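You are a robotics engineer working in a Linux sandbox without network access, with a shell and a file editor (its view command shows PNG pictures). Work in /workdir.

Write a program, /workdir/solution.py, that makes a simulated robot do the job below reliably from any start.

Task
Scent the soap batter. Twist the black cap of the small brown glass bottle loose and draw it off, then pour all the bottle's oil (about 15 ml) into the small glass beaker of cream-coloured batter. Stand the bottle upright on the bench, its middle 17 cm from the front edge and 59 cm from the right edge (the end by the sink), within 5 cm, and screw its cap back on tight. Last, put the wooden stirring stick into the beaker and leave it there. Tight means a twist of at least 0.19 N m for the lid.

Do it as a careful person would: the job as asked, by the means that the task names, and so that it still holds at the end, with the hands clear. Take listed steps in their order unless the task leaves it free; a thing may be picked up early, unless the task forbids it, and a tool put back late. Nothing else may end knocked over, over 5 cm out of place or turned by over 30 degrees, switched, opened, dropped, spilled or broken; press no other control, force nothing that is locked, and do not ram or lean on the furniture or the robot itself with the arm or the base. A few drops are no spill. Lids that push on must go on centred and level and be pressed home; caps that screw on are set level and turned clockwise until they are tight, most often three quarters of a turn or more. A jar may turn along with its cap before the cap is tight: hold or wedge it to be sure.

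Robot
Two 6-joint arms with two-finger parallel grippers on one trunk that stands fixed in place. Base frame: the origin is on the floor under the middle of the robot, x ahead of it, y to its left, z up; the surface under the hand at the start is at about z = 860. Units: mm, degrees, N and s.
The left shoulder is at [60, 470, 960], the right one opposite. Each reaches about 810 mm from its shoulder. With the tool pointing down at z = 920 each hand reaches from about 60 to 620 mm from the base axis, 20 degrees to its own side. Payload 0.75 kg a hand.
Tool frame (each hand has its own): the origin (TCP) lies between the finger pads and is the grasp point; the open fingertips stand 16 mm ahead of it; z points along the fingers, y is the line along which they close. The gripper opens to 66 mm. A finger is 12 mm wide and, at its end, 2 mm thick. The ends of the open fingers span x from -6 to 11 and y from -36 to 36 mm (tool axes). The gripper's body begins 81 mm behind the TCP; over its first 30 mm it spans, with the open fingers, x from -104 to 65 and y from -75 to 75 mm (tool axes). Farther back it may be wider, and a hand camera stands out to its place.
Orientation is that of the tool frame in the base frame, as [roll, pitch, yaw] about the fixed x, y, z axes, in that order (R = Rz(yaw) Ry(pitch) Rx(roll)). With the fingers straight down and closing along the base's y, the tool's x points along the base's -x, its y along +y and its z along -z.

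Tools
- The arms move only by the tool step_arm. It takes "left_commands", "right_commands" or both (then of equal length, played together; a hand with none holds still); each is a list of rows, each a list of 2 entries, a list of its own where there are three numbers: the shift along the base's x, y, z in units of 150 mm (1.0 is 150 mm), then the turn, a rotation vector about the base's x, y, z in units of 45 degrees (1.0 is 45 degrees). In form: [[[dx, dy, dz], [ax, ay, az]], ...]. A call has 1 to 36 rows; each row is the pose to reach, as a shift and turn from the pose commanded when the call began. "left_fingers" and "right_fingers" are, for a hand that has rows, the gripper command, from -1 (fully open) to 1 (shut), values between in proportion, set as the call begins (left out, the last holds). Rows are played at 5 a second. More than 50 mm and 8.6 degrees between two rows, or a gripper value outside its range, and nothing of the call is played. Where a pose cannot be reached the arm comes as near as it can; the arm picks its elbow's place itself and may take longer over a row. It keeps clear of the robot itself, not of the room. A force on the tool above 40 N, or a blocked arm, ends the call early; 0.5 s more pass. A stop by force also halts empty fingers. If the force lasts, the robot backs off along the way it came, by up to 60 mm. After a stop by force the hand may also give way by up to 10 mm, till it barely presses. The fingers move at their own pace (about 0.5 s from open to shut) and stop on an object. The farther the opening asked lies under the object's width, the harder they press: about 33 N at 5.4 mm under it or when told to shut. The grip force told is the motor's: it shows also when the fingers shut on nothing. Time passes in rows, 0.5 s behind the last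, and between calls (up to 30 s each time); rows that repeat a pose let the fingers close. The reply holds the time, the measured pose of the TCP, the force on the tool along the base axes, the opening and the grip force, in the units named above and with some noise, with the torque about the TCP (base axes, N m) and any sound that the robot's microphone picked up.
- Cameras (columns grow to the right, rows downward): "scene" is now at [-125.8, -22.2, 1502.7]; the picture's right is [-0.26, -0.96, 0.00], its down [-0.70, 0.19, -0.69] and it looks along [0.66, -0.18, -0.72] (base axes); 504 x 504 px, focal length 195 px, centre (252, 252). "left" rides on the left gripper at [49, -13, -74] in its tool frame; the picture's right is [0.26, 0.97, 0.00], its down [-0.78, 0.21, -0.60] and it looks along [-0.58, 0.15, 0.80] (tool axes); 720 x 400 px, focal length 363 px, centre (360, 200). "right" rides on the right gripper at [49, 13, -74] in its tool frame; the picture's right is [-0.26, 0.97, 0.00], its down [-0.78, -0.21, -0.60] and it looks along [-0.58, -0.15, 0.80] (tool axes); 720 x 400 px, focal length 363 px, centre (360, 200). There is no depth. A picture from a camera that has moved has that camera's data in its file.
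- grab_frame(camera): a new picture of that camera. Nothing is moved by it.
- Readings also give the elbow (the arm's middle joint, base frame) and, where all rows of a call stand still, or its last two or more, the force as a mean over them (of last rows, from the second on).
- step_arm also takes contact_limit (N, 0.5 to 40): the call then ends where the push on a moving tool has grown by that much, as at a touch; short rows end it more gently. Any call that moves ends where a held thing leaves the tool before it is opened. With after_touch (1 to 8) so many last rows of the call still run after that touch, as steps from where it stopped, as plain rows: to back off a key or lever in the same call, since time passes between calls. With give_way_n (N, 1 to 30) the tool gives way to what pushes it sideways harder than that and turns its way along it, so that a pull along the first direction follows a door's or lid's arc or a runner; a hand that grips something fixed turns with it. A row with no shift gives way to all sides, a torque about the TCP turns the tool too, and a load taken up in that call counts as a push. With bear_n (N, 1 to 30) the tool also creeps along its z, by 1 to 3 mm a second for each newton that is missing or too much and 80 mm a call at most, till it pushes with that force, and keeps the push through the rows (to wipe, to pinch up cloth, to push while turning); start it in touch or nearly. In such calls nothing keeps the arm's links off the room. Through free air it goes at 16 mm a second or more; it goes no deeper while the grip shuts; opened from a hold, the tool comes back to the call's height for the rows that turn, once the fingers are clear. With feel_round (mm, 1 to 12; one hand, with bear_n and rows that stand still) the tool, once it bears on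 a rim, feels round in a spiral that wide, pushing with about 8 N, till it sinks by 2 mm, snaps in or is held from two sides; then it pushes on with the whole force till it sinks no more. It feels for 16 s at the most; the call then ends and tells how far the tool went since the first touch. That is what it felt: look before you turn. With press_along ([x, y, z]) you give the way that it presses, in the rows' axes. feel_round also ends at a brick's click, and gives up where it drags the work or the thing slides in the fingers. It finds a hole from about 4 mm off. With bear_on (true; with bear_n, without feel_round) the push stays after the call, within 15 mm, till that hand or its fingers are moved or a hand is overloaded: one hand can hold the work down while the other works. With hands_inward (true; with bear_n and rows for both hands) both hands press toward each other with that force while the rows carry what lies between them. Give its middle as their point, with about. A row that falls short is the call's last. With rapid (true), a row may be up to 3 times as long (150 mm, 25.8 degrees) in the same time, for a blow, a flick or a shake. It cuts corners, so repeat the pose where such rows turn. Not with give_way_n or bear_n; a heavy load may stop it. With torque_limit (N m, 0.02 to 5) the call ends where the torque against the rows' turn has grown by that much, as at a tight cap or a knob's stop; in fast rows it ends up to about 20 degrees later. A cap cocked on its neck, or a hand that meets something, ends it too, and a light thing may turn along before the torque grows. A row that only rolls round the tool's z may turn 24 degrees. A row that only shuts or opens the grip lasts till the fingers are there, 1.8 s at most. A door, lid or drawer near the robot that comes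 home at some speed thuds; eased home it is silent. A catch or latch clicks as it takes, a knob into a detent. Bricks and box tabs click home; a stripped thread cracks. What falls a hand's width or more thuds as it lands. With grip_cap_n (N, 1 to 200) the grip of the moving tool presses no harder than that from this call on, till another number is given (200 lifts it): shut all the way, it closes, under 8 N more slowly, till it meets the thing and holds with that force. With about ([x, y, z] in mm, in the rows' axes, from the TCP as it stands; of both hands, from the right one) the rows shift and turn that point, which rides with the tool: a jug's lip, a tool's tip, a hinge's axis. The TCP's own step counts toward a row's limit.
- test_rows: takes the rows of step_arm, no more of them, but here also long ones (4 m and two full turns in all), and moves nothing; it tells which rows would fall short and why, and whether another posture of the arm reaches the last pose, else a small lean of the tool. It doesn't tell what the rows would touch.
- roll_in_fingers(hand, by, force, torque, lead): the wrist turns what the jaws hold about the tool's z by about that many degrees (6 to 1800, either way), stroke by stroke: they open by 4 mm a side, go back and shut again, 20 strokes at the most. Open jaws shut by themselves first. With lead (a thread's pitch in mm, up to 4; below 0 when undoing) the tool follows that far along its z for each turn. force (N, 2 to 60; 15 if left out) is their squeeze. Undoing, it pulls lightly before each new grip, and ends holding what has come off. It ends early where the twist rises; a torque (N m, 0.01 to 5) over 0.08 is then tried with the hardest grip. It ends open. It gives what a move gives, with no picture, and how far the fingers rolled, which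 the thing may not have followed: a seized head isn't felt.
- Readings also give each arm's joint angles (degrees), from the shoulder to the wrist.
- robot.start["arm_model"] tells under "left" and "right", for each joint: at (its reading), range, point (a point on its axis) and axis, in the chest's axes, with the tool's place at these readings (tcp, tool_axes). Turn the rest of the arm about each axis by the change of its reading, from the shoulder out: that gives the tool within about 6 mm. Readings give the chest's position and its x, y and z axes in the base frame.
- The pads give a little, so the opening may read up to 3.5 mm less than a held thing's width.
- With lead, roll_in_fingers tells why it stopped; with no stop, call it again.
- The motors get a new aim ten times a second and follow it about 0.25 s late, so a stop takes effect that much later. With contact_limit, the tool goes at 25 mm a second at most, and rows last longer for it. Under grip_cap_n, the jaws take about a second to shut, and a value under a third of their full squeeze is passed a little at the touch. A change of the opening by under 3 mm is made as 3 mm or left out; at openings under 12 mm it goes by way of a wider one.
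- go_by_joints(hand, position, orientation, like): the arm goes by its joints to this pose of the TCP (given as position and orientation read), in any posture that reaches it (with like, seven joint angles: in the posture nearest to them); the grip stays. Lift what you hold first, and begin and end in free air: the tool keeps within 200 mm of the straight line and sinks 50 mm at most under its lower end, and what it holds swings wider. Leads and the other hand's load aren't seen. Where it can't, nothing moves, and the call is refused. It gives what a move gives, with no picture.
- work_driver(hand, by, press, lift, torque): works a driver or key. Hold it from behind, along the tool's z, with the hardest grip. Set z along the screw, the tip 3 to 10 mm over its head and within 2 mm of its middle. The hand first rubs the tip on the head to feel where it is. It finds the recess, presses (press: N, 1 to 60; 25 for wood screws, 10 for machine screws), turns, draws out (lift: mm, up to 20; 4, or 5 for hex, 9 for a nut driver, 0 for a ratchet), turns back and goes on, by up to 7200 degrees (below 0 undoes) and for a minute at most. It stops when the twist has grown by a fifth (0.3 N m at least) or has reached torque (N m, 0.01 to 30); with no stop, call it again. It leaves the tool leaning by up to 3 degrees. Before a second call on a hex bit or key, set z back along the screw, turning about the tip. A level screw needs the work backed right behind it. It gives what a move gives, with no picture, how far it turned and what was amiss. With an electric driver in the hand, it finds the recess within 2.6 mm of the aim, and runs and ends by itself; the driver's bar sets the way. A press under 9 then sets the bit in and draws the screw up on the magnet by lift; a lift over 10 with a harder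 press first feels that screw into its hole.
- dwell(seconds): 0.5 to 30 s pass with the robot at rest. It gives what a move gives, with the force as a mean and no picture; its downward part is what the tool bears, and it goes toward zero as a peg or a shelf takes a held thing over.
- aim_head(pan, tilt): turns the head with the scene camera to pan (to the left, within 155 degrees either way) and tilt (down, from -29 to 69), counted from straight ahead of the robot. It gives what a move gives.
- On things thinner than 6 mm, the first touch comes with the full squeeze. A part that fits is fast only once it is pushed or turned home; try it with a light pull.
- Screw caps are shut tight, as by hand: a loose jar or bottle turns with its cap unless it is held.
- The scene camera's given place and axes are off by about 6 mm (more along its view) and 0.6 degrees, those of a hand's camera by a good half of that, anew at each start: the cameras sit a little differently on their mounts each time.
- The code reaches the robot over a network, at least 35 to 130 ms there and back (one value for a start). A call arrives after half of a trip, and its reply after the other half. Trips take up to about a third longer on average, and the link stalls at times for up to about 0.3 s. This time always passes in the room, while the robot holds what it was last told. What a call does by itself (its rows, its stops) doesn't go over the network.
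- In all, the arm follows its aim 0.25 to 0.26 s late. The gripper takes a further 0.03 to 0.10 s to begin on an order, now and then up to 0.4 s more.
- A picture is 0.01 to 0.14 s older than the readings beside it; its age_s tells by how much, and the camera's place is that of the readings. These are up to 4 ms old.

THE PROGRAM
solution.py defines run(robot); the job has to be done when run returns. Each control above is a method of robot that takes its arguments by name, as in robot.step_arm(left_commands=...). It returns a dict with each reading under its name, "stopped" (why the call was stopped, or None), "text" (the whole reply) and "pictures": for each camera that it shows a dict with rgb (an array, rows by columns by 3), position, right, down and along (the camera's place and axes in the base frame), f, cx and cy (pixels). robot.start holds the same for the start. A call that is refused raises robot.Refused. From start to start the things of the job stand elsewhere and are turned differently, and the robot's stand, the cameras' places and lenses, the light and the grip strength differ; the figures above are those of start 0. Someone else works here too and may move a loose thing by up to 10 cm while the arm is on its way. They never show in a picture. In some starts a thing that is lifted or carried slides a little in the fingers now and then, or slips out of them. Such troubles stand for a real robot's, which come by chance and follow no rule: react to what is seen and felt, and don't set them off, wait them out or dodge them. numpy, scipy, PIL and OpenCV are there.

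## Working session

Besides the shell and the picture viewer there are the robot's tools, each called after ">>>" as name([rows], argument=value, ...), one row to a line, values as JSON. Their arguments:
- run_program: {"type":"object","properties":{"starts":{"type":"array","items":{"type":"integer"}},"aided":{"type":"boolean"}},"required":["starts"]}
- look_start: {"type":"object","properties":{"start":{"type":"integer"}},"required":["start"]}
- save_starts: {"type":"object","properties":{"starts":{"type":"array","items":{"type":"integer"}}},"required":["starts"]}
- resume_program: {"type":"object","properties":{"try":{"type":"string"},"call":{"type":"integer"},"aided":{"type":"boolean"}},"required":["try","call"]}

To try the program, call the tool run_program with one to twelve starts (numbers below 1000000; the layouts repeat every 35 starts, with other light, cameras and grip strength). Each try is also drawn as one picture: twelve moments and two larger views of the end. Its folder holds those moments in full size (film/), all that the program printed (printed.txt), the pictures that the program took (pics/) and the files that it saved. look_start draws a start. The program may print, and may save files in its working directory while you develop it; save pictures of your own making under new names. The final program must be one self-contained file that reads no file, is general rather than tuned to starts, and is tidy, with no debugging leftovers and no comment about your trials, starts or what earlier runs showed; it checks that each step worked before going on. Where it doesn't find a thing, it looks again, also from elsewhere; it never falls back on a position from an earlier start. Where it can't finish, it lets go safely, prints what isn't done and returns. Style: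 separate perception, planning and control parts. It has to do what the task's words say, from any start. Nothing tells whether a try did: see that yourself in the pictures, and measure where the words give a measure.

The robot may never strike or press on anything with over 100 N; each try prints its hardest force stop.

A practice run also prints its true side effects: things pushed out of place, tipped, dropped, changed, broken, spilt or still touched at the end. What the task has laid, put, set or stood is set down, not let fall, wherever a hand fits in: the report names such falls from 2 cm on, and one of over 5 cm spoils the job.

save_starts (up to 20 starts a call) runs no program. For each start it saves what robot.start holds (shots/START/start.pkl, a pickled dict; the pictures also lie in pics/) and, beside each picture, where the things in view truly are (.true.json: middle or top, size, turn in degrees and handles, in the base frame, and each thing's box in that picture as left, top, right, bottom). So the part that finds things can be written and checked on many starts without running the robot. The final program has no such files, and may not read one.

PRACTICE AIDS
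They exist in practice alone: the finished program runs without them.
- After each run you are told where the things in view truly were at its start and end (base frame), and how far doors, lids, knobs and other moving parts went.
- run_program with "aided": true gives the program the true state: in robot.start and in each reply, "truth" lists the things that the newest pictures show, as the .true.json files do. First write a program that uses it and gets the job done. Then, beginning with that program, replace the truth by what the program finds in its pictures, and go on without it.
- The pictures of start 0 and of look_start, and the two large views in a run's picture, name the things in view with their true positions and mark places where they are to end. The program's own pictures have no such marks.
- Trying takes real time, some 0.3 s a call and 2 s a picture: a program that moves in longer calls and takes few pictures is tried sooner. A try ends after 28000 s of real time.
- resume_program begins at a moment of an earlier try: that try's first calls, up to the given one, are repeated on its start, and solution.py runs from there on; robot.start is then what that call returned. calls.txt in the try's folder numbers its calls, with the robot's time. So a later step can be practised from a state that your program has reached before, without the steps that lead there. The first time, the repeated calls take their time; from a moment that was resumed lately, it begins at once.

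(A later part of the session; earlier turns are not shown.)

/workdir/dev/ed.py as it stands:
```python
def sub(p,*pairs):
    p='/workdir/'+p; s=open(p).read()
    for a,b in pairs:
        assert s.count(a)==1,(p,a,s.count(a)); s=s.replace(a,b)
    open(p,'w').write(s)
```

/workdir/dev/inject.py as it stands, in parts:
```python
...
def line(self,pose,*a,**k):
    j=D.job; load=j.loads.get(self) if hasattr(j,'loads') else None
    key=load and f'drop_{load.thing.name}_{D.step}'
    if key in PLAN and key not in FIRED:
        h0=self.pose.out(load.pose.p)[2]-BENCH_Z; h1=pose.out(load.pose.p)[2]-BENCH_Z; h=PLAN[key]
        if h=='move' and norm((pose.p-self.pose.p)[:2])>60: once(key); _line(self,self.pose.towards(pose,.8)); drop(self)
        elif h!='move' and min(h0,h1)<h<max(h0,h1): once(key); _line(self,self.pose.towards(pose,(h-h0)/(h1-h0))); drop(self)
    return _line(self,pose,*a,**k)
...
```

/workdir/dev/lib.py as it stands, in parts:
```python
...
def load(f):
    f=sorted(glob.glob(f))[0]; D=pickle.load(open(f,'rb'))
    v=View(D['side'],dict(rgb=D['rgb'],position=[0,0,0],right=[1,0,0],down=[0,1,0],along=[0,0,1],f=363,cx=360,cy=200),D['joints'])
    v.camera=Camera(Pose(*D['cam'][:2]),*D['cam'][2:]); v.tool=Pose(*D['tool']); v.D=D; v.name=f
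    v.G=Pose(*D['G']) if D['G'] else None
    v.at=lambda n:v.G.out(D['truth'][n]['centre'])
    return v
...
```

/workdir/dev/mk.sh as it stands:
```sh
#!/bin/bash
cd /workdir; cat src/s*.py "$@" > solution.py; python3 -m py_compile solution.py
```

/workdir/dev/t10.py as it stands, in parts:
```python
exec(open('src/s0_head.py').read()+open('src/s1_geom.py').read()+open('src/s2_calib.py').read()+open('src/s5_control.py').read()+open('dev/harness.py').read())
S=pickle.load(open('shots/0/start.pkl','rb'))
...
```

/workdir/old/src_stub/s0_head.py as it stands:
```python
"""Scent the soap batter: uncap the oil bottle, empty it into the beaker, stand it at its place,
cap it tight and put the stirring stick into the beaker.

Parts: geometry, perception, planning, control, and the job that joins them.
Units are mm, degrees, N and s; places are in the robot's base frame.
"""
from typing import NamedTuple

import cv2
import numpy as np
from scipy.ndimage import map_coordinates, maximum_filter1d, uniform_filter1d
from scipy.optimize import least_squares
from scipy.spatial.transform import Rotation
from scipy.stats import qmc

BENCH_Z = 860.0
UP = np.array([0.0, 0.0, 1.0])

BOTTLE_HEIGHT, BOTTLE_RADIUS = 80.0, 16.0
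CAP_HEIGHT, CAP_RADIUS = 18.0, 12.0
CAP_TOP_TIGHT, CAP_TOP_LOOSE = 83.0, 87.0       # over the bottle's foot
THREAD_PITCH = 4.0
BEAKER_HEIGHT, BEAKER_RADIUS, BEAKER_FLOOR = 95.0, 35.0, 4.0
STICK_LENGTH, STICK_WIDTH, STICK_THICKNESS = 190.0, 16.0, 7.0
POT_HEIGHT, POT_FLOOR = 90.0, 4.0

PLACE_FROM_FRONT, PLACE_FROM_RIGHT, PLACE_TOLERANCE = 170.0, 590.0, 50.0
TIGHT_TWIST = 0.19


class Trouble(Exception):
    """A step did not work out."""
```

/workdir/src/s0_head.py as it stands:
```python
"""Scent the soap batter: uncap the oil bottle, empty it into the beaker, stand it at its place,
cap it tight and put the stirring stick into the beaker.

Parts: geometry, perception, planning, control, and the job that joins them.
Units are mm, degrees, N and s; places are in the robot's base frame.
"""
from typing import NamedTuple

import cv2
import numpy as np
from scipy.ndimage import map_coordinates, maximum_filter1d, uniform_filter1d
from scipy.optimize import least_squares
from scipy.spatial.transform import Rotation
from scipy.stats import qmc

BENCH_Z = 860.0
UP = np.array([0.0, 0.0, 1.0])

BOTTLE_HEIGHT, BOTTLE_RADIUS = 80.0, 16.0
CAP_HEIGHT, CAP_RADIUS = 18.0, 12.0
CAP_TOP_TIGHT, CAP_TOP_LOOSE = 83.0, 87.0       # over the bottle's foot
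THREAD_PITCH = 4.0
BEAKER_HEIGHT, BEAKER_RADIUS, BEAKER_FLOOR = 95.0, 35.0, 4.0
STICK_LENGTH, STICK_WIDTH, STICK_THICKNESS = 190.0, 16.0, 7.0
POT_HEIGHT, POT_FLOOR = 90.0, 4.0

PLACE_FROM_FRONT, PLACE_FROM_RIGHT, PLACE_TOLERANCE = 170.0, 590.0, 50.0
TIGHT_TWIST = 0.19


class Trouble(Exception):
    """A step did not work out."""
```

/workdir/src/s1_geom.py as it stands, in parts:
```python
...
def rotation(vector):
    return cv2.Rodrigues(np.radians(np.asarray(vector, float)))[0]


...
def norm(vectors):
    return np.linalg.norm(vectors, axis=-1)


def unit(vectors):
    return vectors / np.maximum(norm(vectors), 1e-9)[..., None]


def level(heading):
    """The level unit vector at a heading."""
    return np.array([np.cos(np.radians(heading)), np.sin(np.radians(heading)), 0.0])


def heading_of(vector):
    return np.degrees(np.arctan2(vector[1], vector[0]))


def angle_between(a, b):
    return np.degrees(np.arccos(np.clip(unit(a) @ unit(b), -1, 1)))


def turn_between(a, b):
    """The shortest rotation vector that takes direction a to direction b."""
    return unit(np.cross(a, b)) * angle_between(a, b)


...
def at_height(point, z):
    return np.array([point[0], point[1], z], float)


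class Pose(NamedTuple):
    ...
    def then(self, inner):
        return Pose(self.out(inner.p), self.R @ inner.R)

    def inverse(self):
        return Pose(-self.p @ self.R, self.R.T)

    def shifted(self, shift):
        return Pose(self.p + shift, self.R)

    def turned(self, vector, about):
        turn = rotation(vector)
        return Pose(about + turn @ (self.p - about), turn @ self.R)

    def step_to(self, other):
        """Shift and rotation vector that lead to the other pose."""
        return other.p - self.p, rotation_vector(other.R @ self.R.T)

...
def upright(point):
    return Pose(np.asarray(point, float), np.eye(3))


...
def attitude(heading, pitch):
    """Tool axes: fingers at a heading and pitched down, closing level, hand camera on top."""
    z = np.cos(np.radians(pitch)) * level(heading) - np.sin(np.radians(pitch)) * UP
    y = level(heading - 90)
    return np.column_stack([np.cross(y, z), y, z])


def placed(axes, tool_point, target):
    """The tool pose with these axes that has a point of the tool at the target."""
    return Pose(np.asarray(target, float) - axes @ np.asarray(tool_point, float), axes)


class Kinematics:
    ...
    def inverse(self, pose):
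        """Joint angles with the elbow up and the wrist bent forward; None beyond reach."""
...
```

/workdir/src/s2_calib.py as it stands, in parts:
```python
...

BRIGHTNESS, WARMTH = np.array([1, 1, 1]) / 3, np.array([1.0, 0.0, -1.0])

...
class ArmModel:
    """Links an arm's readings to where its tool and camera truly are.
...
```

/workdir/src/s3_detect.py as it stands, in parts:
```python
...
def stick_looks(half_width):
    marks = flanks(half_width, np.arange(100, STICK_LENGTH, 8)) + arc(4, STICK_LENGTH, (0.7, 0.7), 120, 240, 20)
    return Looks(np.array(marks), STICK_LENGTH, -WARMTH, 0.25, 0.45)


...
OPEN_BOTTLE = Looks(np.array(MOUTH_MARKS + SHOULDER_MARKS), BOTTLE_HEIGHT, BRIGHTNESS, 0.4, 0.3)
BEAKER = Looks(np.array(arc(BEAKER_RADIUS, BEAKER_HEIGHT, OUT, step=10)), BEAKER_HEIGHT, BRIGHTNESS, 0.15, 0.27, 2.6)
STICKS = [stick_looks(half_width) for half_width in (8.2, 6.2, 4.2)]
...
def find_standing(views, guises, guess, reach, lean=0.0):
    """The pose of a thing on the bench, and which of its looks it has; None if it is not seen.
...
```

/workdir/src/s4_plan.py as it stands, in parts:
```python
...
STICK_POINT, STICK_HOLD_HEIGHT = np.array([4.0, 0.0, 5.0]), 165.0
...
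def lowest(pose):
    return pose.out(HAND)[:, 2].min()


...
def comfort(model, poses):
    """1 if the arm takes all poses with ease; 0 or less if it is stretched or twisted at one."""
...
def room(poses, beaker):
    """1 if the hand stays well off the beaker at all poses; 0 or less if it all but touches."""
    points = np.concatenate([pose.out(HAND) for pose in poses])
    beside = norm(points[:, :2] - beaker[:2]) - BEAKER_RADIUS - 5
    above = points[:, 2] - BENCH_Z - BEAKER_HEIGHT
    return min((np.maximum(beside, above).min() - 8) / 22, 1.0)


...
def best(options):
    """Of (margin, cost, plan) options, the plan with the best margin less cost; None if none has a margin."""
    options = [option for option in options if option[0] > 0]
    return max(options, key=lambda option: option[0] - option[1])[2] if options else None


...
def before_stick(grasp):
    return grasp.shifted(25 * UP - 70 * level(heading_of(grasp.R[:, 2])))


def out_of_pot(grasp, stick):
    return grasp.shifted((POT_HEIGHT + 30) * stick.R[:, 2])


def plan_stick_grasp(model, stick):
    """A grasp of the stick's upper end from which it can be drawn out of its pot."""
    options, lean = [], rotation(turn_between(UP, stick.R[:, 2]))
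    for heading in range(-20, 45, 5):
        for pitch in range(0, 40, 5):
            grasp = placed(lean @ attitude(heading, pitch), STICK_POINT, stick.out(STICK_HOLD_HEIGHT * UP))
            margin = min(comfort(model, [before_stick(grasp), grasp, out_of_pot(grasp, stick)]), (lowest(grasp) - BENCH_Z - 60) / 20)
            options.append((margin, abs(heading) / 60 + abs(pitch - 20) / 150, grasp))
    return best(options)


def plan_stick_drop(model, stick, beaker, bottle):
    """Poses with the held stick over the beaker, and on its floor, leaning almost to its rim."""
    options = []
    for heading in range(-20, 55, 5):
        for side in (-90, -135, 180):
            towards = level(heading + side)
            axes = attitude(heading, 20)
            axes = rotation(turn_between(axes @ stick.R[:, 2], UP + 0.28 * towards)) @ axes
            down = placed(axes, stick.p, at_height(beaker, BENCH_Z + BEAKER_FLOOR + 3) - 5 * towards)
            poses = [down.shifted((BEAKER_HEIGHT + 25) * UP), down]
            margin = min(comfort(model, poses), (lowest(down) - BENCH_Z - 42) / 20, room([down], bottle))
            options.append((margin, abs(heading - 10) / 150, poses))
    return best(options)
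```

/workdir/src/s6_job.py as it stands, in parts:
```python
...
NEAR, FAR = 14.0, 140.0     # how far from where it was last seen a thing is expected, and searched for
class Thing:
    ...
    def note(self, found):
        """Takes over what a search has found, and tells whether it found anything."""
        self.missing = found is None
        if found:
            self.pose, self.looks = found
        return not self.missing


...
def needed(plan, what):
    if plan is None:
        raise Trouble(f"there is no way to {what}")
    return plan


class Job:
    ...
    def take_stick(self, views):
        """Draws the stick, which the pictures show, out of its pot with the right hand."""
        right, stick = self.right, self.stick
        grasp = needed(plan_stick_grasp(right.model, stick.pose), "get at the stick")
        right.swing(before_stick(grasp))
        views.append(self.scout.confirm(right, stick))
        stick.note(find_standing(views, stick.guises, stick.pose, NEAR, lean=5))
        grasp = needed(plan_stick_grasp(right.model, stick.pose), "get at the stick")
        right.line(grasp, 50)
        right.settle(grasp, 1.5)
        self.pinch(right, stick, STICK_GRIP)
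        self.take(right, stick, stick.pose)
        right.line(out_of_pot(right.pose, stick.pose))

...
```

```bash
cd /workdir && cat > /tmp/e.py <<'E'
exec(open('dev/ed.py').read())
sub('src/s2_calib.py',("BRIGHTNESS, WARMTH = np.array([1, 1, 1]) / 3, np.array([1.0, 0.0, -1.0])",
 "BRIGHTNESS, RED, WARMTH = np.array([1, 1, 1]) / 3, np.array([1.0, 0.0, 0.0]), np.array([1.0, 0.0, -1.0])"))
sub('src/s3_detect.py',("BEAKER_HEIGHT, BRIGHTNESS, 0.15, 0.27, 2.6)","BEAKER_HEIGHT, RED, 0.1, 0.27, 2.6)"),("-WARMTH, 0.25, 0.45)","-WARMTH, 0.25, 0.5)"))
sub('src/s4_plan.py',("for pitch in range(0, 40, 5):","for pitch in range(0, 65, 5):"))
sub('src/s6_job.py',("""        stick.note(find_standing(views, stick.guises, stick.pose, NEAR, lean=5))
""","""        if not stick.note(find_standing(views, stick.guises, stick.pose, NEAR, lean=5)):
            raise Trouble("the pictures do not agree on the stick")
"""))
E
python3 /tmp/e.py; cd dev; cat > u25.py <<'E'
from lib import *
v=load('/workdir/runs/028_start5/v072*')
m=ArmModel('right',upright([0,0,0]))
for px,py in((720,-230),(720,-280),(720,-330)):
  out=[]
  for h in range(0,360,45):
    a=unit(UP+np.tan(np.radians(31))*level(h)); st=Pose(np.array([px,py,864.])-28*level(h),rotation(turn_between(UP,a)))
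    g=plan_stick_grasp(m,st)
    if g is None: out.append(f'{h}:none'); continue
    held=g.inverse().then(st); d=plan_stick_drop(m,held,np.array([500,-20,860.]),np.array([370,75,860.]))
    out.append(f'{h}:{angle_between(g.R[:,2],a)-90:.0f}{"" if d else "!"}')
  print(px,py,out)
E
python3 u25.py
```

```text
720 -230 ['0:none', '45:none', '90:none', '135:45', '180:55', '225:40', '270:15', '315:none']
720 -280 ['0:none', '45:none', '90:10', '135:50', '180:55', '225:40', '270:20', '315:none']
720 -330 ['0:none', '45:none', '90:15', '135:50', '180:55', '225:60', '270:35', '315:-0']
```

```bash
cd /workdir && cat > /tmp/e.py <<'E'
exec(open('dev/ed.py').read())
s=open('src/s4_plan.py').read()
a=s.index('def out_of_pot'); b=s.index('def plan_stick_drop')
s=s[:a]+'''def plan_stick_grasp(model, stick):
    """A grasp of the stick's upper end, and the pose to which the stick is drawn out of its pot."""
    options, lean = [], turn_between(UP, stick.R[:, 2])
    for heading, pitch in product(range(-20, 45, 5), range(-25, 65, 5)):
        grasp = placed(rotation(lean) @ attitude(heading, pitch), STICK_POINT, stick.out(STICK_HOLD_HEIGHT * UP))
        for righting in (0 * lean, -lean):
            out = grasp.shifted((POT_HEIGHT + 30) * stick.R[:, 2]).turned(righting, stick.out(POT_HEIGHT / 2 * UP))
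            margin = min(comfort(model, [before_stick(grasp), grasp, out]), (lowest(grasp) - BENCH_Z - 60) / 20)
            options.append((margin, abs(heading) / 60 + abs(pitch - 20) / 150, (grasp, out)))
    return best(options)


def plan_stick_drop(model, stick, beaker, bottle):
    """Poses with the held stick over the beaker, and on its floor, leaning almost to its rim."""
    options = []
    for heading, side in product(range(-20, 55, 5), (-90, -135, 180, -45)):
        towards = level(heading + side)
        axes = attitude(heading, 20)
        axes = rotation(turn_between(axes @ stick.R[:, 2], UP + 0.28 * towards)) @ axes
        down = placed(axes, stick.p, at_height(beaker, BENCH_Z + BEAKER_FLOOR + 3) - 5 * towards)
        poses = [down.shifted((BEAKER_HEIGHT + 25) * UP), down]
        margin = min(comfort(model, poses), (lowest(down) - BENCH_Z - 42) / 20, room([down], bottle))
        options.append((margin, abs(heading - 10) / 150 + abs(side + 90) / 900, poses))
    return best(options)

'''
open('src/s4_plan.py','w').write(s)
sub('src/s0_head.py',("from typing import NamedTuple","from itertools import product\nfrom typing import NamedTuple"))
sub('src/s6_job.py',("""        grasp = needed(plan_stick_grasp(right.model, stick.pose), "get at the stick")
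        right.swing""","""        grasp, _ = needed(plan_stick_grasp(right.model, stick.pose), "get at the stick")
        right.swing"""),("""        grasp = needed(plan_stick_grasp(right.model, stick.pose), "get at the stick")
        right.line""","""        grasp, out = needed(plan_stick_grasp(right.model, stick.pose), "get at the stick")
        right.line"""),("right.line(out_of_pot(right.pose, stick.pose))","right.line(out)"))
E
python3 /tmp/e.py; cd dev; cat > u25.py <<'E'
from lib import *
m=ArmModel('right',upright([0,0,0]))
for px,py in((720,-230),(720,-280),(720,-330)):
  out=[]
  for h in [None,*range(0,360,45)]:
    k=h is not None; h=h or 0
    a=unit(UP+k*np.tan(np.radians(31))*level(h)); st=Pose(np.array([px,py,864.])-k*28*level(h),rotation(turn_between(UP,a)))
    t=time.time(); g=plan_stick_grasp(m,st); t=time.time()-t
    if g is None: out.append(f'{h}:none'); continue
    g,o=g
    held=g.inverse().then(st); d=[plan_stick_drop(m,held,np.array([x,-20,860.]),np.array([370,85,860.])) for x in (410,500,570)]
    out.append(f'{h}:{angle_between(g.R[:,2],a)-90:.0f}/{heading_of(g.R[:,2]):.0f}'+('r' if norm(g.step_to(o)[1])>5 else '')+str([x and round(heading_of(x[1].then(held).R[:,2])) for x in d]))
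  print(px,py,round(t,2),*out)
E
python3 u25.py
```

```text
720 -230 0.07 0:15/0[-80, -80, -80] 0:-10/5r[-35, -35, -35] 45:-5/7r[-35, -35, -35] 90:20/-2r[-80, -80, -80] 135:45/-9[-80, -80, -125] 180:55/-0[-80, -125, -115] 225:40/-4[-80, -80, -125] 270:15/-5[-80, -80, -80] 315:-0/-1r[-35, -35, -35]
720 -280 0.07 0:15/-5[-80, -80, -80] 0:-10/0r[-35, -35, -35] 45:-0/-4r[-35, -35, -35] 90:20/-6r[-80, -80, -80] 135:50/-15[-80, -125, -115] 180:55/-3[-80, -125, -115] 225:40/-4[-80, -80, -125] 270:20/-6[-80, -80, -80] 315:15/11r[-80, -80, -80]
720 -330 0.07 0:25/-5[-80, -80, -80] 0:-5/-6r[-35, -35, -35] 45:5/-12r[-35, -35, -30] 90:25/-14r[-80, -80, -80] 135:50/-15[-80, -125, -115] 180:55/-6[-80, -125, -115] 225:60/28[-80, -125, -150] 270:35/31[-80, -80, -125] 315:15/6r[-80, -80, -80]
```

```bash
cd /workdir && dev/mk.sh dev/harness.py
```

```text
(no output)
```

>>> run_program(starts=[1053,1056,1058,1059,1064,1076,1077,1078], aided=true)

```text
start 1053: the program ran to its end; ended at 544 s after 242 calls; force stops 0; side effects: none; picture: runs/030_start1053/film.png
truly, at the start (base frame, mm): oil dropper bottle middle [330.0, 140.0, 900.0], turned -60.0 degrees; batter beaker middle [442.0, -26.0, 907.0], turned 39.0 degrees; soap bench top [675.0, 550.0, 860.0], turned -90.0 degrees; stirring stick middle [720.0, -280.0, 959.0], turned -90.0 degrees; lid middle [330.0, 140.0, 934.0], turned -60.0 degrees; kitchen scale tare button middle [524.0, 95.0, 879.0], slid to -0.0 (shut 0.0, open 2.0); soap mould middle [525.0, -150.0, 878.0], turned -90.0 degrees; rubber stamp middle [520.0, -280.0, 899.0], turned -90.0 degrees; kitchen scale middle [610.0, 150.0, 869.0], turned -90.0 degrees
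truly, at the end (base frame, mm): oil dropper bottle middle [368.0, 76.0, 900.0], turned -59.0 degrees; batter beaker middle [442.0, -26.0, 907.0], turned 39.0 degrees; soap bench top [675.0, 550.0, 860.0], turned -90.0 degrees; stirring stick middle [446.0, -46.0, 953.0], turned -88.0 degrees; rubber stamp middle [520.0, -280.0, 899.0], turned -90.0 degrees; soap mould middle [525.0, -150.0, 878.0], turned -90.0 degrees; batch card middle [530.0, -420.0, 860.0], turned -87.0 degrees; lid middle [368.0, 76.0, 935.0], turned 15.0 degrees; fresh calendula soap bar middle [520.0, 375.0, 872.0], turned -96.0 degrees; soap mould middle [630.0, -190.0, 878.0], turned -90.0 degrees; press lever middle [648.0, 430.0, 1174.0], turned to -0.0 degrees (shut 0.0, open 90.0); fresh lavender soap bar middle [525.0, 500.0, 872.0], turned -86.0 degrees; press ram middle [660.0, 470.0, 1034.0], slid to -0.0 (shut 0.0, open 38.0); tool pot middle [720.0, -280.0, 905.0], turned -90.0 degrees; fresh juniper soap bar middle [625.0, 310.0, 872.0], turned -5.0 degrees; kitchen scale tare button middle [524.0, 95.0, 879.0], slid to -0.0 (shut 0.0, open 2.0)
truly, parts that move: kitchen scale tare button slides from 0 (shut) to 2 (open) mm: -0 at the start, -0 to -0 on the way, -0 at the end; pink pigment pump slides from 0 (shut) to 13 (open) mm: -0 at the start, -0 to -0 on the way, -0 at the end; press lever turns from 0 (shut) to 90 (open) degrees: -0 at the start, -0 to -0 on the way, -0 at the end; press ram slides from 0 (shut) to 38 (open) mm: -0 at the start, -0 to -0 on the way, -0 at the end; left hot plate heat dial turns from 210 (shut) to 0 (open) degrees: 210 at the start, 210 to 210 on the way, 210 at the end; right hot plate heat dial turns from 210 (shut) to 0 (open) degrees: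 210 at the start, 210 to 210 on the way, 210 at the end
set on in 18 calls, off [0.4 0.9]
tight 270.0 0.38 60.0
The job is done.
cpu 59 calls 242

start 1056: the program ran to its end; ended at 563 s after 269 calls; force stops 0; side effects: none; picture: runs/030_start1056/film.png
truly, at the start (base frame, mm): oil dropper bottle middle [330.0, 190.0, 900.0], turned -60.0 degrees; batter beaker middle [566.0, 55.0, 907.0], turned 111.0 degrees; soap bench top [675.0, 600.0, 860.0], turned -90.0 degrees; stirring stick middle [720.0, -230.0, 959.0], turned -90.0 degrees; lid middle [330.0, 190.0, 934.0], turned -60.0 degrees; kitchen scale tare button middle [524.0, 145.0, 879.0], slid to -0.0 (shut 0.0, open 2.0); batch card middle [530.0, -370.0, 860.0], turned -87.0 degrees; kitchen scale middle [610.0, 200.0, 869.0], turned -90.0 degrees; rubber stamp middle [520.0, -230.0, 899.0], turned -90.0 degrees; fresh calendula soap bar middle [520.0, 425.0, 872.0], turned -96.0 degrees; press lever middle [648.0, 480.0, 1174.0], turned to -0.0 degrees (shut 0.0, open 90.0)
truly, at the end (base frame, mm): oil dropper bottle middle [368.0, 120.0, 900.0], turned -72.0 degrees; batter beaker middle [566.0, 55.0, 907.0], turned 111.0 degrees; stirring stick middle [547.0, 44.0, 947.0], turned -54.0 degrees; rubber stamp middle [520.0, -230.0, 899.0], turned -90.0 degrees; batch card middle [530.0, -370.0, 860.0], turned -87.0 degrees; lid middle [368.0, 120.0, 935.0], turned 19.0 degrees; soap mould middle [525.0, -100.0, 878.0], turned -90.0 degrees; fresh calendula soap bar middle [520.0, 425.0, 872.0], turned -96.0 degrees; soap mould middle [630.0, -140.0, 878.0], turned -90.0 degrees; press lever middle [648.0, 480.0, 1174.0], turned to -0.0 degrees (shut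 0.0, open 90.0); fresh lavender soap bar middle [525.0, 550.0, 872.0], turned -86.0 degrees; kitchen scale tare button middle [524.0, 145.0, 879.0], slid to -0.0 (shut 0.0, open 2.0); tool pot middle [720.0, -230.0, 905.0], turned -90.0 degrees; press ram middle [660.0, 520.0, 1034.0], slid to -0.0 (shut 0.0, open 38.0); fresh juniper soap bar middle [625.0, 360.0, 872.0], turned -5.0 degrees; ink pad middle [720.0, -380.0, 868.0], turned -90.0 degrees
truly, parts that move: kitchen scale tare button slides from 0 (shut) to 2 (open) mm: -0 at the start, -0 to -0 on the way, -0 at the end; press lever turns from 0 (shut) to 90 (open) degrees: -0 at the start, -0 to -0 on the way, -0 at the end; pink pigment pump slides from 0 (shut) to 13 (open) mm: -0 at the start, -0 to -0 on the way, -0 at the end; press ram slides from 0 (shut) to 38 (open) mm: -0 at the start, -0 to -0 on the way, -0 at the end; stirrer plate heat dial turns from 270 (shut) to 0 (open) degrees: 270 at the start, 270 to 270 on the way, 270 at the end; left hot plate heat dial turns from 210 (shut) to 0 (open) degrees: 210 at the start, 210 to 210 on the way, 210 at the end; stirrer plate stir dial turns from 0 (shut) to 180 (open) degrees: 0 at the start, 0 to 0 on the way, 0 at the end; right hot plate heat dial turns from 210 (shut) to 0 (open) degrees: 210 at the start, 210 to 210 on the way, 210 at the end
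set on in 23 calls, off [0.1 0.7]
tight 270.0 0.4 60.0
SLID put_stick 252 stick8.2 [-5.6  0.  -4.1] 3.4
The job is done.
cpu 54 calls 269

start 1058: the program ran to its end; ended at 549 s after 252 calls; force stops 0; side effects: none; picture: runs/030_start1058/film.png
truly, at the start (base frame, mm): oil dropper bottle middle [330.0, 140.0, 900.0], turned -60.0 degrees; batter beaker middle [396.0, -17.0, 907.0], turned -30.0 degrees; soap bench top [675.0, 550.0, 860.0], turned -90.0 degrees; stirring stick middle [720.0, -280.0, 959.0], turned -90.0 degrees; lid middle [330.0, 140.0, 934.0], turned -60.0 degrees; kitchen scale tare button middle [524.0, 95.0, 879.0], slid to -0.0 (shut 0.0, open 2.0); soap mould middle [525.0, -150.0, 878.0], turned -90.0 degrees; rubber stamp middle [520.0, -280.0, 899.0], turned -90.0 degrees
truly, at the end (base frame, mm): oil dropper bottle middle [360.0, 81.0, 900.0], turned -80.0 degrees; batter beaker middle [396.0, -17.0, 907.0], turned -30.0 degrees; soap bench top [675.0, 550.0, 860.0], turned -90.0 degrees; stirring stick middle [404.0, -38.0, 953.0], turned -81.0 degrees; rubber stamp middle [520.0, -280.0, 899.0], turned -90.0 degrees; soap mould middle [525.0, -150.0, 878.0], turned -90.0 degrees; lid middle [360.0, 81.0, 935.0], turned 14.0 degrees; batch card middle [530.0, -420.0, 860.0], turned -87.0 degrees; fresh calendula soap bar middle [520.0, 375.0, 872.0], turned -96.0 degrees; soap mould middle [630.0, -190.0, 878.0], turned -90.0 degrees; press lever middle [648.0, 430.0, 1174.0], turned to -0.0 degrees (shut 0.0, open 90.0); fresh lavender soap bar middle [525.0, 500.0, 872.0], turned -86.0 degrees; press ram middle [660.0, 470.0, 1034.0], slid to -0.0 (shut 0.0, open 38.0); tool pot middle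 [720.0, -280.0, 905.0], turned -90.0 degrees; kitchen scale tare button middle [524.0, 95.0, 879.0], slid to -0.0 (shut 0.0, open 2.0); fresh juniper soap bar middle [625.0, 310.0, 872.0], turned -5.0 degrees
truly, parts that move: kitchen scale tare button slides from 0 (shut) to 2 (open) mm: -0 at the start, -0 to -0 on the way, -0 at the end; pink pigment pump slides from 0 (shut) to 13 (open) mm: -0 at the start, -0 to -0 on the way, -0 at the end; press lever turns from 0 (shut) to 90 (open) degrees: -0 at the start, -0 to -0 on the way, -0 at the end; press ram slides from 0 (shut) to 38 (open) mm: -0 at the start, -0 to -0 on the way, -0 at the end; stirrer plate stir dial turns from 0 (shut) to 180 (open) degrees: 0 at the start, 0 to 0 on the way, 0 at the end; left hot plate heat dial turns from 210 (shut) to 0 (open) degrees: 210 at the start, 210 to 210 on the way, 210 at the end; right hot plate heat dial turns from 210 (shut) to 0 (open) degrees: 210 at the start, 210 to 210 on the way, 210 at the end
set on in 30 calls, off [1.6 0.2]
tight 270.0 0.4 60.0
SLID put_stick 235 stick8.2 [ 3.9  0.1 19.4] 7.2
The job is done.
cpu 55 calls 252

start 1059: the program ran to its end; ended at 507 s after 229 calls; force stops 0; side effects: none; picture: runs/030_start1059/film.png
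truly, at the start (base frame, mm): oil dropper bottle middle [330.0, 140.0, 900.0], turned -60.0 degrees; batter beaker middle [454.0, -7.0, 907.0], turned 85.0 degrees; soap bench top [675.0, 550.0, 860.0], turned -90.0 degrees; stirring stick middle [720.0, -280.0, 959.0], turned -90.0 degrees; lid middle [330.0, 140.0, 934.0], turned -60.0 degrees; batch card middle [530.0, -420.0, 860.0], turned -87.0 degrees; kitchen scale tare button middle [524.0, 95.0, 879.0], slid to -0.0 (shut 0.0, open 2.0); rubber stamp middle [520.0, -280.0, 899.0], turned -90.0 degrees
truly, at the end (base frame, mm): oil dropper bottle middle [374.0, 88.0, 900.0], turned -59.0 degrees; batter beaker middle [454.0, -7.0, 907.0], turned 85.0 degrees; soap bench top [675.0, 550.0, 860.0], turned -90.0 degrees; stirring stick middle [453.0, -28.0, 951.0], turned -70.0 degrees; rubber stamp middle [520.0, -280.0, 899.0], turned -90.0 degrees; soap mould middle [525.0, -150.0, 878.0], turned -90.0 degrees; lid middle [374.0, 88.0, 935.0], turned 22.0 degrees; batch card middle [530.0, -420.0, 860.0], turned -87.0 degrees; fresh calendula soap bar middle [520.0, 375.0, 872.0], turned -96.0 degrees; soap mould middle [630.0, -190.0, 878.0], turned -90.0 degrees; press lever middle [648.0, 430.0, 1174.0], turned to -0.0 degrees (shut 0.0, open 90.0); fresh lavender soap bar middle [525.0, 500.0, 872.0], turned -86.0 degrees; press ram middle [660.0, 470.0, 1034.0], slid to -0.0 (shut 0.0, open 38.0); tool pot middle [720.0, -280.0, 905.0], turned -90.0 degrees; fresh juniper soap bar middle [625.0, 310.0, 872.0], turned -5.0 degrees; kitchen scale tare button middle [524.0, 95.0, 879.0], slid to -0.0 (shut 0.0, open 2.0)
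truly, parts that move: kitchen scale tare button slides from 0 (shut) to 2 (open) mm: -0 at the start, -0 to -0 on the way, -0 at the end; pink pigment pump slides from 0 (shut) to 13 (open) mm: -0 at the start, -0 to -0 on the way, -0 at the end; press lever turns from 0 (shut) to 90 (open) degrees: -0 at the start, -0 to -0 on the way, -0 at the end; press ram slides from 0 (shut) to 38 (open) mm: -0 at the start, -0 to -0 on the way, -0 at the end; stirrer plate stir dial turns from 0 (shut) to 180 (open) degrees: 0 at the start, 0 to 0 on the way, 0 at the end; left hot plate heat dial turns from 210 (shut) to 0 (open) degrees: 210 at the start, 210 to 210 on the way, 210 at the end; right hot plate heat dial turns from 210 (shut) to 0 (open) degrees: 210 at the start, 210 to 210 on the way, 210 at the end
set on in 13 calls, off [0.5 0.9]
tight 285.0 0.37 60.0
The job is done.
cpu 55 calls 229

start 1064: the program ran to its end; ended at 592 s after 264 calls; force stops 0; side effects: none; picture: runs/030_start1064/film.png
truly, at the start (base frame, mm): oil dropper bottle middle [380.0, 190.0, 900.0], turned -60.0 degrees; batter beaker middle [613.0, 46.0, 907.0], turned -16.0 degrees; soap bench top [725.0, 600.0, 860.0], turned -90.0 degrees; stirring stick middle [770.0, -230.0, 959.0], turned -90.0 degrees; lid middle [380.0, 190.0, 934.0], turned -60.0 degrees; kitchen scale tare button middle [574.0, 145.0, 879.0], slid to -0.0 (shut 0.0, open 2.0); batch card middle [580.0, -370.0, 860.0], turned -87.0 degrees; rubber stamp middle [570.0, -230.0, 899.0], turned -90.0 degrees
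truly, at the end (base frame, mm): oil dropper bottle middle [423.0, 125.0, 900.0], turned -82.0 degrees; batter beaker middle [613.0, 46.0, 907.0], turned -16.0 degrees; stirring stick middle [596.0, 32.0, 949.0], turned -51.0 degrees; rubber stamp middle [570.0, -230.0, 899.0], turned -90.0 degrees; lid middle [423.0, 125.0, 935.0], turned 9.0 degrees; batch card middle [580.0, -370.0, 860.0], turned -87.0 degrees; soap mould middle [575.0, -100.0, 878.0], turned -90.0 degrees; fresh calendula soap bar middle [570.0, 425.0, 872.0], turned -96.0 degrees; soap mould middle [680.0, -140.0, 878.0], turned -90.0 degrees; kitchen scale tare button middle [574.0, 145.0, 879.0], slid to -0.0 (shut 0.0, open 2.0); press lever middle [698.0, 480.0, 1174.0], turned to -0.0 degrees (shut 0.0, open 90.0); fresh lavender soap bar middle [575.0, 550.0, 872.0], turned -86.0 degrees
truly, parts that move: kitchen scale tare button slides from 0 (shut) to 2 (open) mm: -0 at the start, -0 to -0 on the way, -0 at the end; pink pigment pump slides from 0 (shut) to 13 (open) mm: -0 at the start, -0 to -0 on the way, -0 at the end; press lever turns from 0 (shut) to 90 (open) degrees: -0 at the start, -0 to -0 on the way, -0 at the end; left hot plate heat dial turns from 210 (shut) to 0 (open) degrees: 210 at the start, 210 to 210 on the way, 210 at the end; stirrer plate heat dial turns from 270 (shut) to 0 (open) degrees: 270 at the start, 270 to 270 on the way, 270 at the end; stirrer plate stir dial turns from 0 (shut) to 180 (open) degrees: 0 at the start, 0 to 0 on the way, 0 at the end; right hot plate heat dial turns from 210 (shut) to 0 (open) degrees: 210 at the start, 210 to 210 on the way, 210 at the end
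set on in 42 calls, off [1.1 1. ]
tight 270.0 0.42 60.0
The job is done.
cpu 58 calls 264

start 1076: the program ran to its end; ended at 541 s after 240 calls; force stops 0; side effects: none; picture: runs/030_start1076/film.png
truly, at the start (base frame, mm): oil dropper bottle middle [330.0, 140.0, 900.0], turned -60.0 degrees; batter beaker middle [540.0, -6.0, 907.0], turned 169.0 degrees; soap bench top [675.0, 550.0, 860.0], turned -90.0 degrees; stirring stick middle [720.0, -280.0, 959.0], turned -90.0 degrees; lid middle [330.0, 140.0, 934.0], turned -60.0 degrees; kitchen scale tare button middle [524.0, 95.0, 879.0], slid to -0.0 (shut 0.0, open 2.0); soap mould middle [525.0, -150.0, 878.0], turned -90.0 degrees; rubber stamp middle [520.0, -280.0, 899.0], turned -90.0 degrees; fresh calendula soap bar middle [520.0, 375.0, 872.0], turned -96.0 degrees; kitchen scale middle [610.0, 150.0, 869.0], turned -90.0 degrees; press lever middle [648.0, 430.0, 1174.0], turned to -0.0 degrees (shut 0.0, open 90.0)
truly, at the end (base frame, mm): oil dropper bottle middle [369.0, 78.0, 900.0], turned -60.0 degrees; batter beaker middle [540.0, -6.0, 907.0], turned 169.0 degrees; soap bench top [675.0, 550.0, 860.0], turned -90.0 degrees; stirring stick middle [544.0, -27.0, 953.0], turned -89.0 degrees; rubber stamp middle [520.0, -280.0, 899.0], turned -90.0 degrees; soap mould middle [525.0, -150.0, 878.0], turned -90.0 degrees; batch card middle [530.0, -420.0, 860.0], turned -87.0 degrees; lid middle [369.0, 78.0, 935.0], turned 41.0 degrees; fresh calendula soap bar middle [520.0, 375.0, 872.0], turned -96.0 degrees; soap mould middle [630.0, -190.0, 878.0], turned -90.0 degrees; press lever middle [648.0, 430.0, 1174.0], turned to -0.0 degrees (shut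 0.0, open 90.0); fresh lavender soap bar middle [525.0, 500.0, 872.0], turned -86.0 degrees; press ram middle [660.0, 470.0, 1034.0], slid to -0.0 (shut 0.0, open 38.0); tool pot middle [720.0, -280.0, 905.0], turned -90.0 degrees; fresh juniper soap bar middle [625.0, 310.0, 872.0], turned -5.0 degrees; kitchen scale tare button middle [524.0, 95.0, 879.0], slid to -0.0 (shut 0.0, open 2.0)
truly, parts that move: kitchen scale tare button slides from 0 (shut) to 2 (open) mm: -0 at the start, -0 to -0 on the way, -0 at the end; press lever turns from 0 (shut) to 90 (open) degrees: -0 at the start, -0 to -0 on the way, -0 at the end; pink pigment pump slides from 0 (shut) to 13 (open) mm: -0 at the start, -0 to -0 on the way, -0 at the end; press ram slides from 0 (shut) to 38 (open) mm: -0 at the start, -0 to -0 on the way, -0 at the end; stirrer plate heat dial turns from 270 (shut) to 0 (open) degrees: 270 at the start, 270 to 270 on the way, 270 at the end; stirrer plate stir dial turns from 0 (shut) to 180 (open) degrees: 0 at the start, 0 to 0 on the way, 0 at the end; left hot plate heat dial turns from 210 (shut) to 0 (open) degrees: 210 at the start, 210 to 210 on the way, 210 at the end; right hot plate heat dial turns from 210 (shut) to 0 (open) degrees: 210 at the start, 210 to 210 on the way, 210 at the end
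set on in 22 calls, off [-1.   1.8]
tight 265.0 0.36 60.0
The job is done.
cpu 56 calls 240

start 1077: the program ran to its end; ended at 526 s after 232 calls; force stops 0; side effects: none; picture: runs/030_start1077/film.png
truly, at the start (base frame, mm): oil dropper bottle middle [330.0, 140.0, 900.0], turned -60.0 degrees; batter beaker middle [498.0, -4.0, 907.0], turned -95.0 degrees; soap bench top [675.0, 550.0, 860.0], turned -90.0 degrees; stirring stick middle [720.0, -280.0, 959.0], turned -90.0 degrees; lid middle [330.0, 140.0, 934.0], turned -60.0 degrees; soap mould middle [525.0, -150.0, 878.0], turned -90.0 degrees; kitchen scale tare button middle [524.0, 95.0, 879.0], slid to -0.0 (shut 0.0, open 2.0); rubber stamp middle [520.0, -280.0, 899.0], turned -90.0 degrees; kitchen scale middle [610.0, 150.0, 869.0], turned -90.0 degrees
truly, at the end (base frame, mm): oil dropper bottle middle [372.0, 68.0, 900.0], turned -74.0 degrees; batter beaker middle [498.0, -4.0, 907.0], turned -95.0 degrees; soap bench top [675.0, 550.0, 860.0], turned -90.0 degrees; stirring stick middle [499.0, -27.0, 952.0], turned -74.0 degrees; rubber stamp middle [520.0, -280.0, 899.0], turned -90.0 degrees; soap mould middle [525.0, -150.0, 878.0], turned -90.0 degrees; batch card middle [530.0, -420.0, 860.0], turned -87.0 degrees; fresh calendula soap bar middle [520.0, 375.0, 872.0], turned -96.0 degrees; lid middle [372.0, 68.0, 935.0], turned -2.0 degrees; soap mould middle [630.0, -190.0, 878.0], turned -90.0 degrees; press lever middle [648.0, 430.0, 1174.0], turned to -0.0 degrees (shut 0.0, open 90.0); fresh lavender soap bar middle [525.0, 500.0, 872.0], turned -86.0 degrees; press ram middle [660.0, 470.0, 1034.0], slid to -0.0 (shut 0.0, open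 38.0); tool pot middle [720.0, -280.0, 905.0], turned -90.0 degrees; fresh juniper soap bar middle [625.0, 310.0, 872.0], turned -5.0 degrees; kitchen scale tare button middle [524.0, 95.0, 879.0], slid to -0.0 (shut 0.0, open 2.0)
truly, parts that move: kitchen scale tare button slides from 0 (shut) to 2 (open) mm: -0 at the start, -0 to -0 on the way, -0 at the end; pink pigment pump slides from 0 (shut) to 13 (open) mm: -0 at the start, -0 to -0 on the way, -0 at the end; press lever turns from 0 (shut) to 90 (open) degrees: -0 at the start, -0 to -0 on the way, -0 at the end; press ram slides from 0 (shut) to 38 (open) mm: -0 at the start, -0 to -0 on the way, -0 at the end; left hot plate heat dial turns from 210 (shut) to 0 (open) degrees: 210 at the start, 210 to 210 on the way, 210 at the end; right hot plate heat dial turns from 210 (shut) to 0 (open) degrees: 210 at the start, 210 to 210 on the way, 210 at the end
SLID stand_bottle 114 learnt [-2.7 -0.2  2.5] 0.7
set on in 9 calls, off [0.1 0.8]
tight 285.0 0.38 60.0
SLID put_stick 215 stick8.2 [ -8.2  -0.  -14.6] 6.7
The job is done.
cpu 54 calls 232

start 1078: the program ran to its end; ended at 543 s after 239 calls; force stops 0; side effects: none; picture: runs/030_start1078/film.png
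truly, at the start (base frame, mm): oil dropper bottle middle [330.0, 190.0, 900.0], turned -60.0 degrees; batter beaker middle [485.0, 19.0, 907.0], turned 78.0 degrees; soap bench top [675.0, 600.0, 860.0], turned -90.0 degrees; stirring stick middle [720.0, -230.0, 959.0], turned -90.0 degrees; lid middle [330.0, 190.0, 934.0], turned -60.0 degrees; kitchen scale tare button middle [524.0, 145.0, 879.0], slid to -0.0 (shut 0.0, open 2.0); batch card middle [530.0, -370.0, 860.0], turned -87.0 degrees; kitchen scale middle [610.0, 200.0, 869.0], turned -90.0 degrees; rubber stamp middle [520.0, -230.0, 899.0], turned -90.0 degrees; fresh calendula soap bar middle [520.0, 425.0, 872.0], turned -96.0 degrees; press lever middle [648.0, 480.0, 1174.0], turned to -0.0 degrees (shut 0.0, open 90.0)
truly, at the end (base frame, mm): oil dropper bottle middle [373.0, 124.0, 900.0], turned -76.0 degrees; batter beaker middle [485.0, 19.0, 907.0], turned 78.0 degrees; stirring stick middle [491.0, 0.0, 953.0], turned -83.0 degrees; rubber stamp middle [520.0, -230.0, 899.0], turned -90.0 degrees; lid middle [373.0, 124.0, 935.0], turned 23.0 degrees; batch card middle [530.0, -370.0, 860.0], turned -87.0 degrees; soap mould middle [525.0, -100.0, 878.0], turned -90.0 degrees; fresh calendula soap bar middle [520.0, 425.0, 872.0], turned -96.0 degrees; soap mould middle [630.0, -140.0, 878.0], turned -90.0 degrees; press lever middle [648.0, 480.0, 1174.0], turned to -0.0 degrees (shut 0.0, open 90.0); kitchen scale tare button middle [524.0, 145.0, 879.0], slid to -0.0 (shut 0.0, open 2.0); fresh lavender soap bar middle [525.0, 550.0, 872.0], turned -86.0 degrees; press ram middle [660.0, 520.0, 1034.0], slid to -0.0 (shut 0.0, open 38.0); fresh juniper soap bar middle [625.0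, 360.0, 872.0], turned -5.0 degrees; tool pot middle [720.0, -230.0, 905.0], turned -90.0 degrees; kitchen scale middle [610.0, 200.0, 869.0], turned -90.0 degrees
truly, parts that move: kitchen scale tare button slides from 0 (shut) to 2 (open) mm: -0 at the start, -0 to -0 on the way, -0 at the end; press lever turns from 0 (shut) to 90 (open) degrees: -0 at the start, -0 to -0 on the way, -0 at the end; pink pigment pump slides from 0 (shut) to 13 (open) mm: -0 at the start, -0 to -0 on the way, -0 at the end; press ram slides from 0 (shut) to 38 (open) mm: -0 at the start, -0 to -0 on the way, -0 at the end; stirrer plate stir dial turns from 0 (shut) to 180 (open) degrees: 0 at the start, 0 to 0 on the way, 0 at the end; left hot plate heat dial turns from 210 (shut) to 0 (open) degrees: 210 at the start, 210 to 210 on the way, 210 at the end; right hot plate heat dial turns from 210 (shut) to 0 (open) degrees: 210 at the start, 210 to 210 on the way, 210 at the end
SLID pour 101 learnt [-2.4  0.1  1.7] 0.0
SLID set_cap_on 145 CAP [0.1 0.2 3.7] 4.8
set on in 16 calls, off [0.3 1.7]
tight 265.0 0.38 60.0
The job is done.
cpu 56 calls 239
```

```bash
cd /workdir && for s in 1056 1058 1077; do echo $s; grep -E "loc stick.* 1 r(1|10) |_r_put_stick" runs/030_start$s/log.txt | tail -6 | cut -c1-120; done; grep -A70 "== set_cap_on" runs/030_start1064/log.txt | cut -c1-110 | head -56
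```

```text
1056
    v045_r_put_stick ties 0 sti[ 700.6 -235.5 1080. ]y-90.0t1
      loc stick8.2 1 r1 f4 m0.72 [ 714.9 -235.2  983.9] [-5.5 -1. ] err[ 5.2 -1.3 -1.5]
      loc stick8.2 1 r10 f4 m0.82 [ 716.9 -234.1  981.2] [-5.1 -1. ] err[ 8.  -0.2 -4.2]
    v047_r_put_stick ties 0 sti[ 544.6   35.1 1074. ]y-79.0t12
      loc stick8.2 1 r1 f4 m0.81 [561.5  56.7 982.6] [ -8.  -12.5] err[3.7 0.8 0.4]
      loc stick8.2 1 r10 f4 m0.93 [557.2  56.9 978.9] [ -5.1 -12.1] err[ 4.1  1.8 -2.7]
1058
    v045_r_put_stick ties 0 sti[ 728. -274. 1080.]y-90.0t4
      loc stick8.2 1 r1 f4 m0.67 [ 726.  -272.4  983.9] [-0.8 -0.2] err[-3.2  1.2 -1.1]
      loc stick8.2 1 r10 f4 m0.74 [ 730.2 -272.6  985.2] [-2.5 -0.2] err[-1.9  1.1  0.1]
    v047_r_put_stick ties 22 sti[ 414.5  -32.8 1083. ]y-80.0t16
      loc stick8.2 1 r1 f4 m0.73 [406.5  -6.8 988.8] [  2.4 -15.4] err[-4.1  0.4 -2.8]
      loc stick8.2 1 r10 f4 m0.87 [423.7  -3.  985.7] [ -4.1 -16.5] err[ 2.4  2.5 -6.6]
1077
    v045_r_put_stick ties 0 sti[ 705.3 -282.8 1081. ]y-90.0t1
      loc stick8.2 1 r1 f4 m0.81 [ 718.  -285.8  984.7] [-5.   0.7] err[ 4.5 -1.9 -1.7]
      loc stick8.2 1 r10 f4 m0.85 [ 713.2 -285.3  982.2] [-2.4  0.5] err[ 4.  -1.8 -3.9]
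    v047_r_put_stick ties 0 sti[ 494.6  -28.6 1081. ]y-75.0t17
      loc stick8.2 1 r1 f4 m0.86 [494.3  -3.4 988.3] [  3. -15.] err[ 4.7  0.3 -1.2]
      loc stick8.2 1 r10 f4 m0.97 [479.5  -5.3 986. ] [  8.9 -13.9] err[-0.4  0.2 -4. ]
== set_cap_on 139
    v037_l_set_cap_on ties 194 oil[420.9 126.5 900. ]y-83.0t1 lid[ 420.9  123.5 1042. ]y-97.0t1
      loc CAP 1 r1 f4 m0.79 [ 422.   125.8 1033.1] [ 0.1 -1. ] err[1.1 2.1 0.1]
      loc CAP 1 r10 f4 m0.84 [ 421.9  125.4 1032.2] [-0.9 -3.6] err[ 0.8  1.3 -0.9]
      find_in_hand Pose([ 1.1  0.  19.1],[ -0.   -0.1 -57.3])
141 341.3 follow l [ 420.6  125.1 1020.5] 80 F [5.6, -6.5, 2.9] Tz -0.1 w 22.6
    v038_l_set_cap_on ties 187 oil[420.9 126.5 900. ]y-83.0t1 lid[ 419.9  123.5 1011. ]y-87.0t0
      loc OPEN_ 1 r14 f2 m0.77 [421.6 127.7 860. ] [0. 0.] err[0.7 1.2 0. ]
143 345.3 follow l [423.  126.3 961.6] 80 F [12.2, -11.7, 3.0] Tz -0.03 w 22.6
144 346.7 follow l [420.5 126.6 964.4] 80 F [-1.1, 1.1, -1.3] Tz 0.04 w 22.6
145 348.1 follow l [421.4 127.6 960.6] 80 F [-6.6, 7.0, -5.8] Tz -0.01 w 22.6
146 349.4 follow l [421.6 125.  962. ] 80 F [3.9, -3.7, -1.1] Tz 0.01 w 22.6
147 350.8 follow l [421.3 125.9 962.9] 80 F [7.4, -6.7, 1.5] Tz -0.02 w 22.6
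148 352.9 follow l [422.3 125.4 958.9] 80 F [1.8, -3.1, 3.2] Tz 0.01 w 22.6
149 354.3 follow l [419.8 127.5 963.4] 80 F [-3.9, 4.0, -4.6] Tz 0.05 w 22.6
150 355.6 follow l [420.7 126.5 963.3] 80 F [-0.3, -0.3, -1.8] Tz 0.05 w 22.6
151 357.0 follow l [420.5 128.2 963.6] 80 F [3.3, -3.1, 1.4] Tz 0.0 w 22.6
152 358.4 follow l [420.8 127.9 962.8] 80 F [3.0, -1.7, -0.4] Tz -0.02 w 22.6
153 359.8 follow l [420.2 127.3 963. ] 80 F [-0.9, -0.2, -1.8] Tz 0.0 w 22.6
154 361.7 follow l [421.5 126.5 958.8] 80 F [10.8, -11.0, 8.3] Tz 0.01 w 22.6
155 363.1 follow l [420.1 125.9 963.7] 80 F [-6.0, 7.1, -4.8] Tz 0.0 w 22.6
156 364.5 follow l [422.  124.4 962.7] 80 F [-0.1, 0.9, -2.8] Tz -0.05 w 22.6
157 365.8 follow l [421.6 124.7 964. ] 80 F [2.3, -3.2, 0.2] Tz 0.01 w 22.6
158 367.2 follow l [421.3 125.7 962.9] 80 F [1.3, -1.5, -1.9] Tz -0.01 w 22.6
159 369.2 follow l [422.9 124.2 958.8] 80 F [8.6, -7.6, 7.9] Tz -0.01 w 22.6
160 370.6 follow l [422.1 129.7 963.4] 80 F [-6.2, 6.3, -4.9] Tz 0.02 w 22.6
161 371.9 follow l [423.1 127.6 963.1] 80 F [2.6, -2.4, -0.2] Tz 0.01 w 22.6
162 373.3 follow l [422.5 128.4 962.7] 80 F [4.9, -3.1, -0.1] Tz -0.03 w 22.6
163 375.3 follow l [423.6 127.5 958.7] 80 F [2.9, -1.6, 1.6] Tz 0.0 w 22.6
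164 376.7 follow l [418.2 127.3 961.2] 80 F [-0.3, -0.6, -2.2] Tz -0.01 w 22.6
165 378.0 follow l [419.7 126.4 963.3] 80 F [-5.8, 5.5, -4.8] Tz 0.02 w 22.6
166 380.0 follow l [421.1 125.4 958.7] 80 F [2.0, -2.1, 1.8] Tz -0.01 w 22.6
167 381.5 follow l [422.4 126.6 965.7] 80 F [-11.0, 10.8, -5.0] Tz -0.01 w 22.6
168 382.9 follow l [423.3 125.2 963.3] 80 F [3.0, -0.8, -0.6] Tz 0.01 w 22.6
169 384.8 follow l [424.3 124.3 958.9] 80 F [11.4, -11.5, 9.1] Tz -0.03 w 22.6
170 386.2 follow l [420.6 128.9 964.4] 80 F [9.1, -8.8, 3.2] Tz 0.01 w 22.6
171 387.6 follow l [419.9 130.  963.2] 80 F [-5.0, 4.3, -4.2] Tz -0.02 w 22.6
172 389.1 follow l [419.9 129.8 964.6] 80 F [-2.0, 2.2, -1.8] Tz -0.02 w 22.6
173 390.5 follow l [421.1 128.6 963.5] 80 F [-2.4, 3.7, -2.7] Tz -0.04 w 22.6
174 391.9 follow l [419.8 129.  963.8] 80 F [-2.0, 2.5, -1.7] Tz 0.03 w 22.6
175 393.9 follow l [421.9 129.  949.6] 80 F [-0.4, 0.8, -4.0] Tz -0.01 w 22.6
176 395.4 follow l [422.8 128.1 949.3] 80 F [9.2, -9.3, 4.8] Tz -0.01 w 22.6
177 397.6 grip l [422.6 128.1 949.1] 80 F [0.4, -0.1, 0.2] Tz 0.02 w 40.3
    v039_l_set_cap_on ties 69 oil[421.9 126.5 900. ]y-83.0t1 lid[421.9 126.5 938. ]y-87.0t1
      loc LOOSE 1 r14 f2 m0.87 [422.6 128.7 860. ] [0. 0.] err[0.8 2.2 0. ]
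179 400.0 follow l [422.  128.6 948. ] 80 F [-2.8, 4.4, -1.4] Tz -0.01 w 40.3
180 401.4 follow l [423.4 127.3 948.2] 80 F [2.4, -2.6, -0.7] Tz -0.02 w 40.3
181 402.7 follow l [422.2 128.  947.9] 80 F [-9.3, 9.2, -5.8] Tz -0.03 w 40.3
== screw_cap_tight 181
182 403.7 lean l [422.5 127.9 947.8] 80 F [-9.6, 10.6, -1.7] Tz -0.06 w 40.3
183 405.1 grip l [422.4 128.  947.6] 80 F [-9.7, 11.0, 0.0] Tz -0.02 w 22.6
184 406.6 roll l [422.4 128.  947.4] 66 F [-10.4, 9.0, 0.2] Tz 0.1 w 22.6
185 408.2 roll l [422.5 128.  947.3] 50 F [-5.0, 4.6, 1.4] Tz 0.06 w 22.6
186 409.8 roll l [422.5 128.  947.1] 35 F [-4.8, 4.3, 1.3] Tz 0.06 w 22.6
187 411.4 roll l [422.6 128.  946.9] 20 F [-6.1, 4.5, 2.0] Tz 0.0 w 22.6
188 413.1 grip l [422.5 127.9 946.8] 20 F [3.2, -3.3, 1.4] Tz -0.03 w 36.3
```

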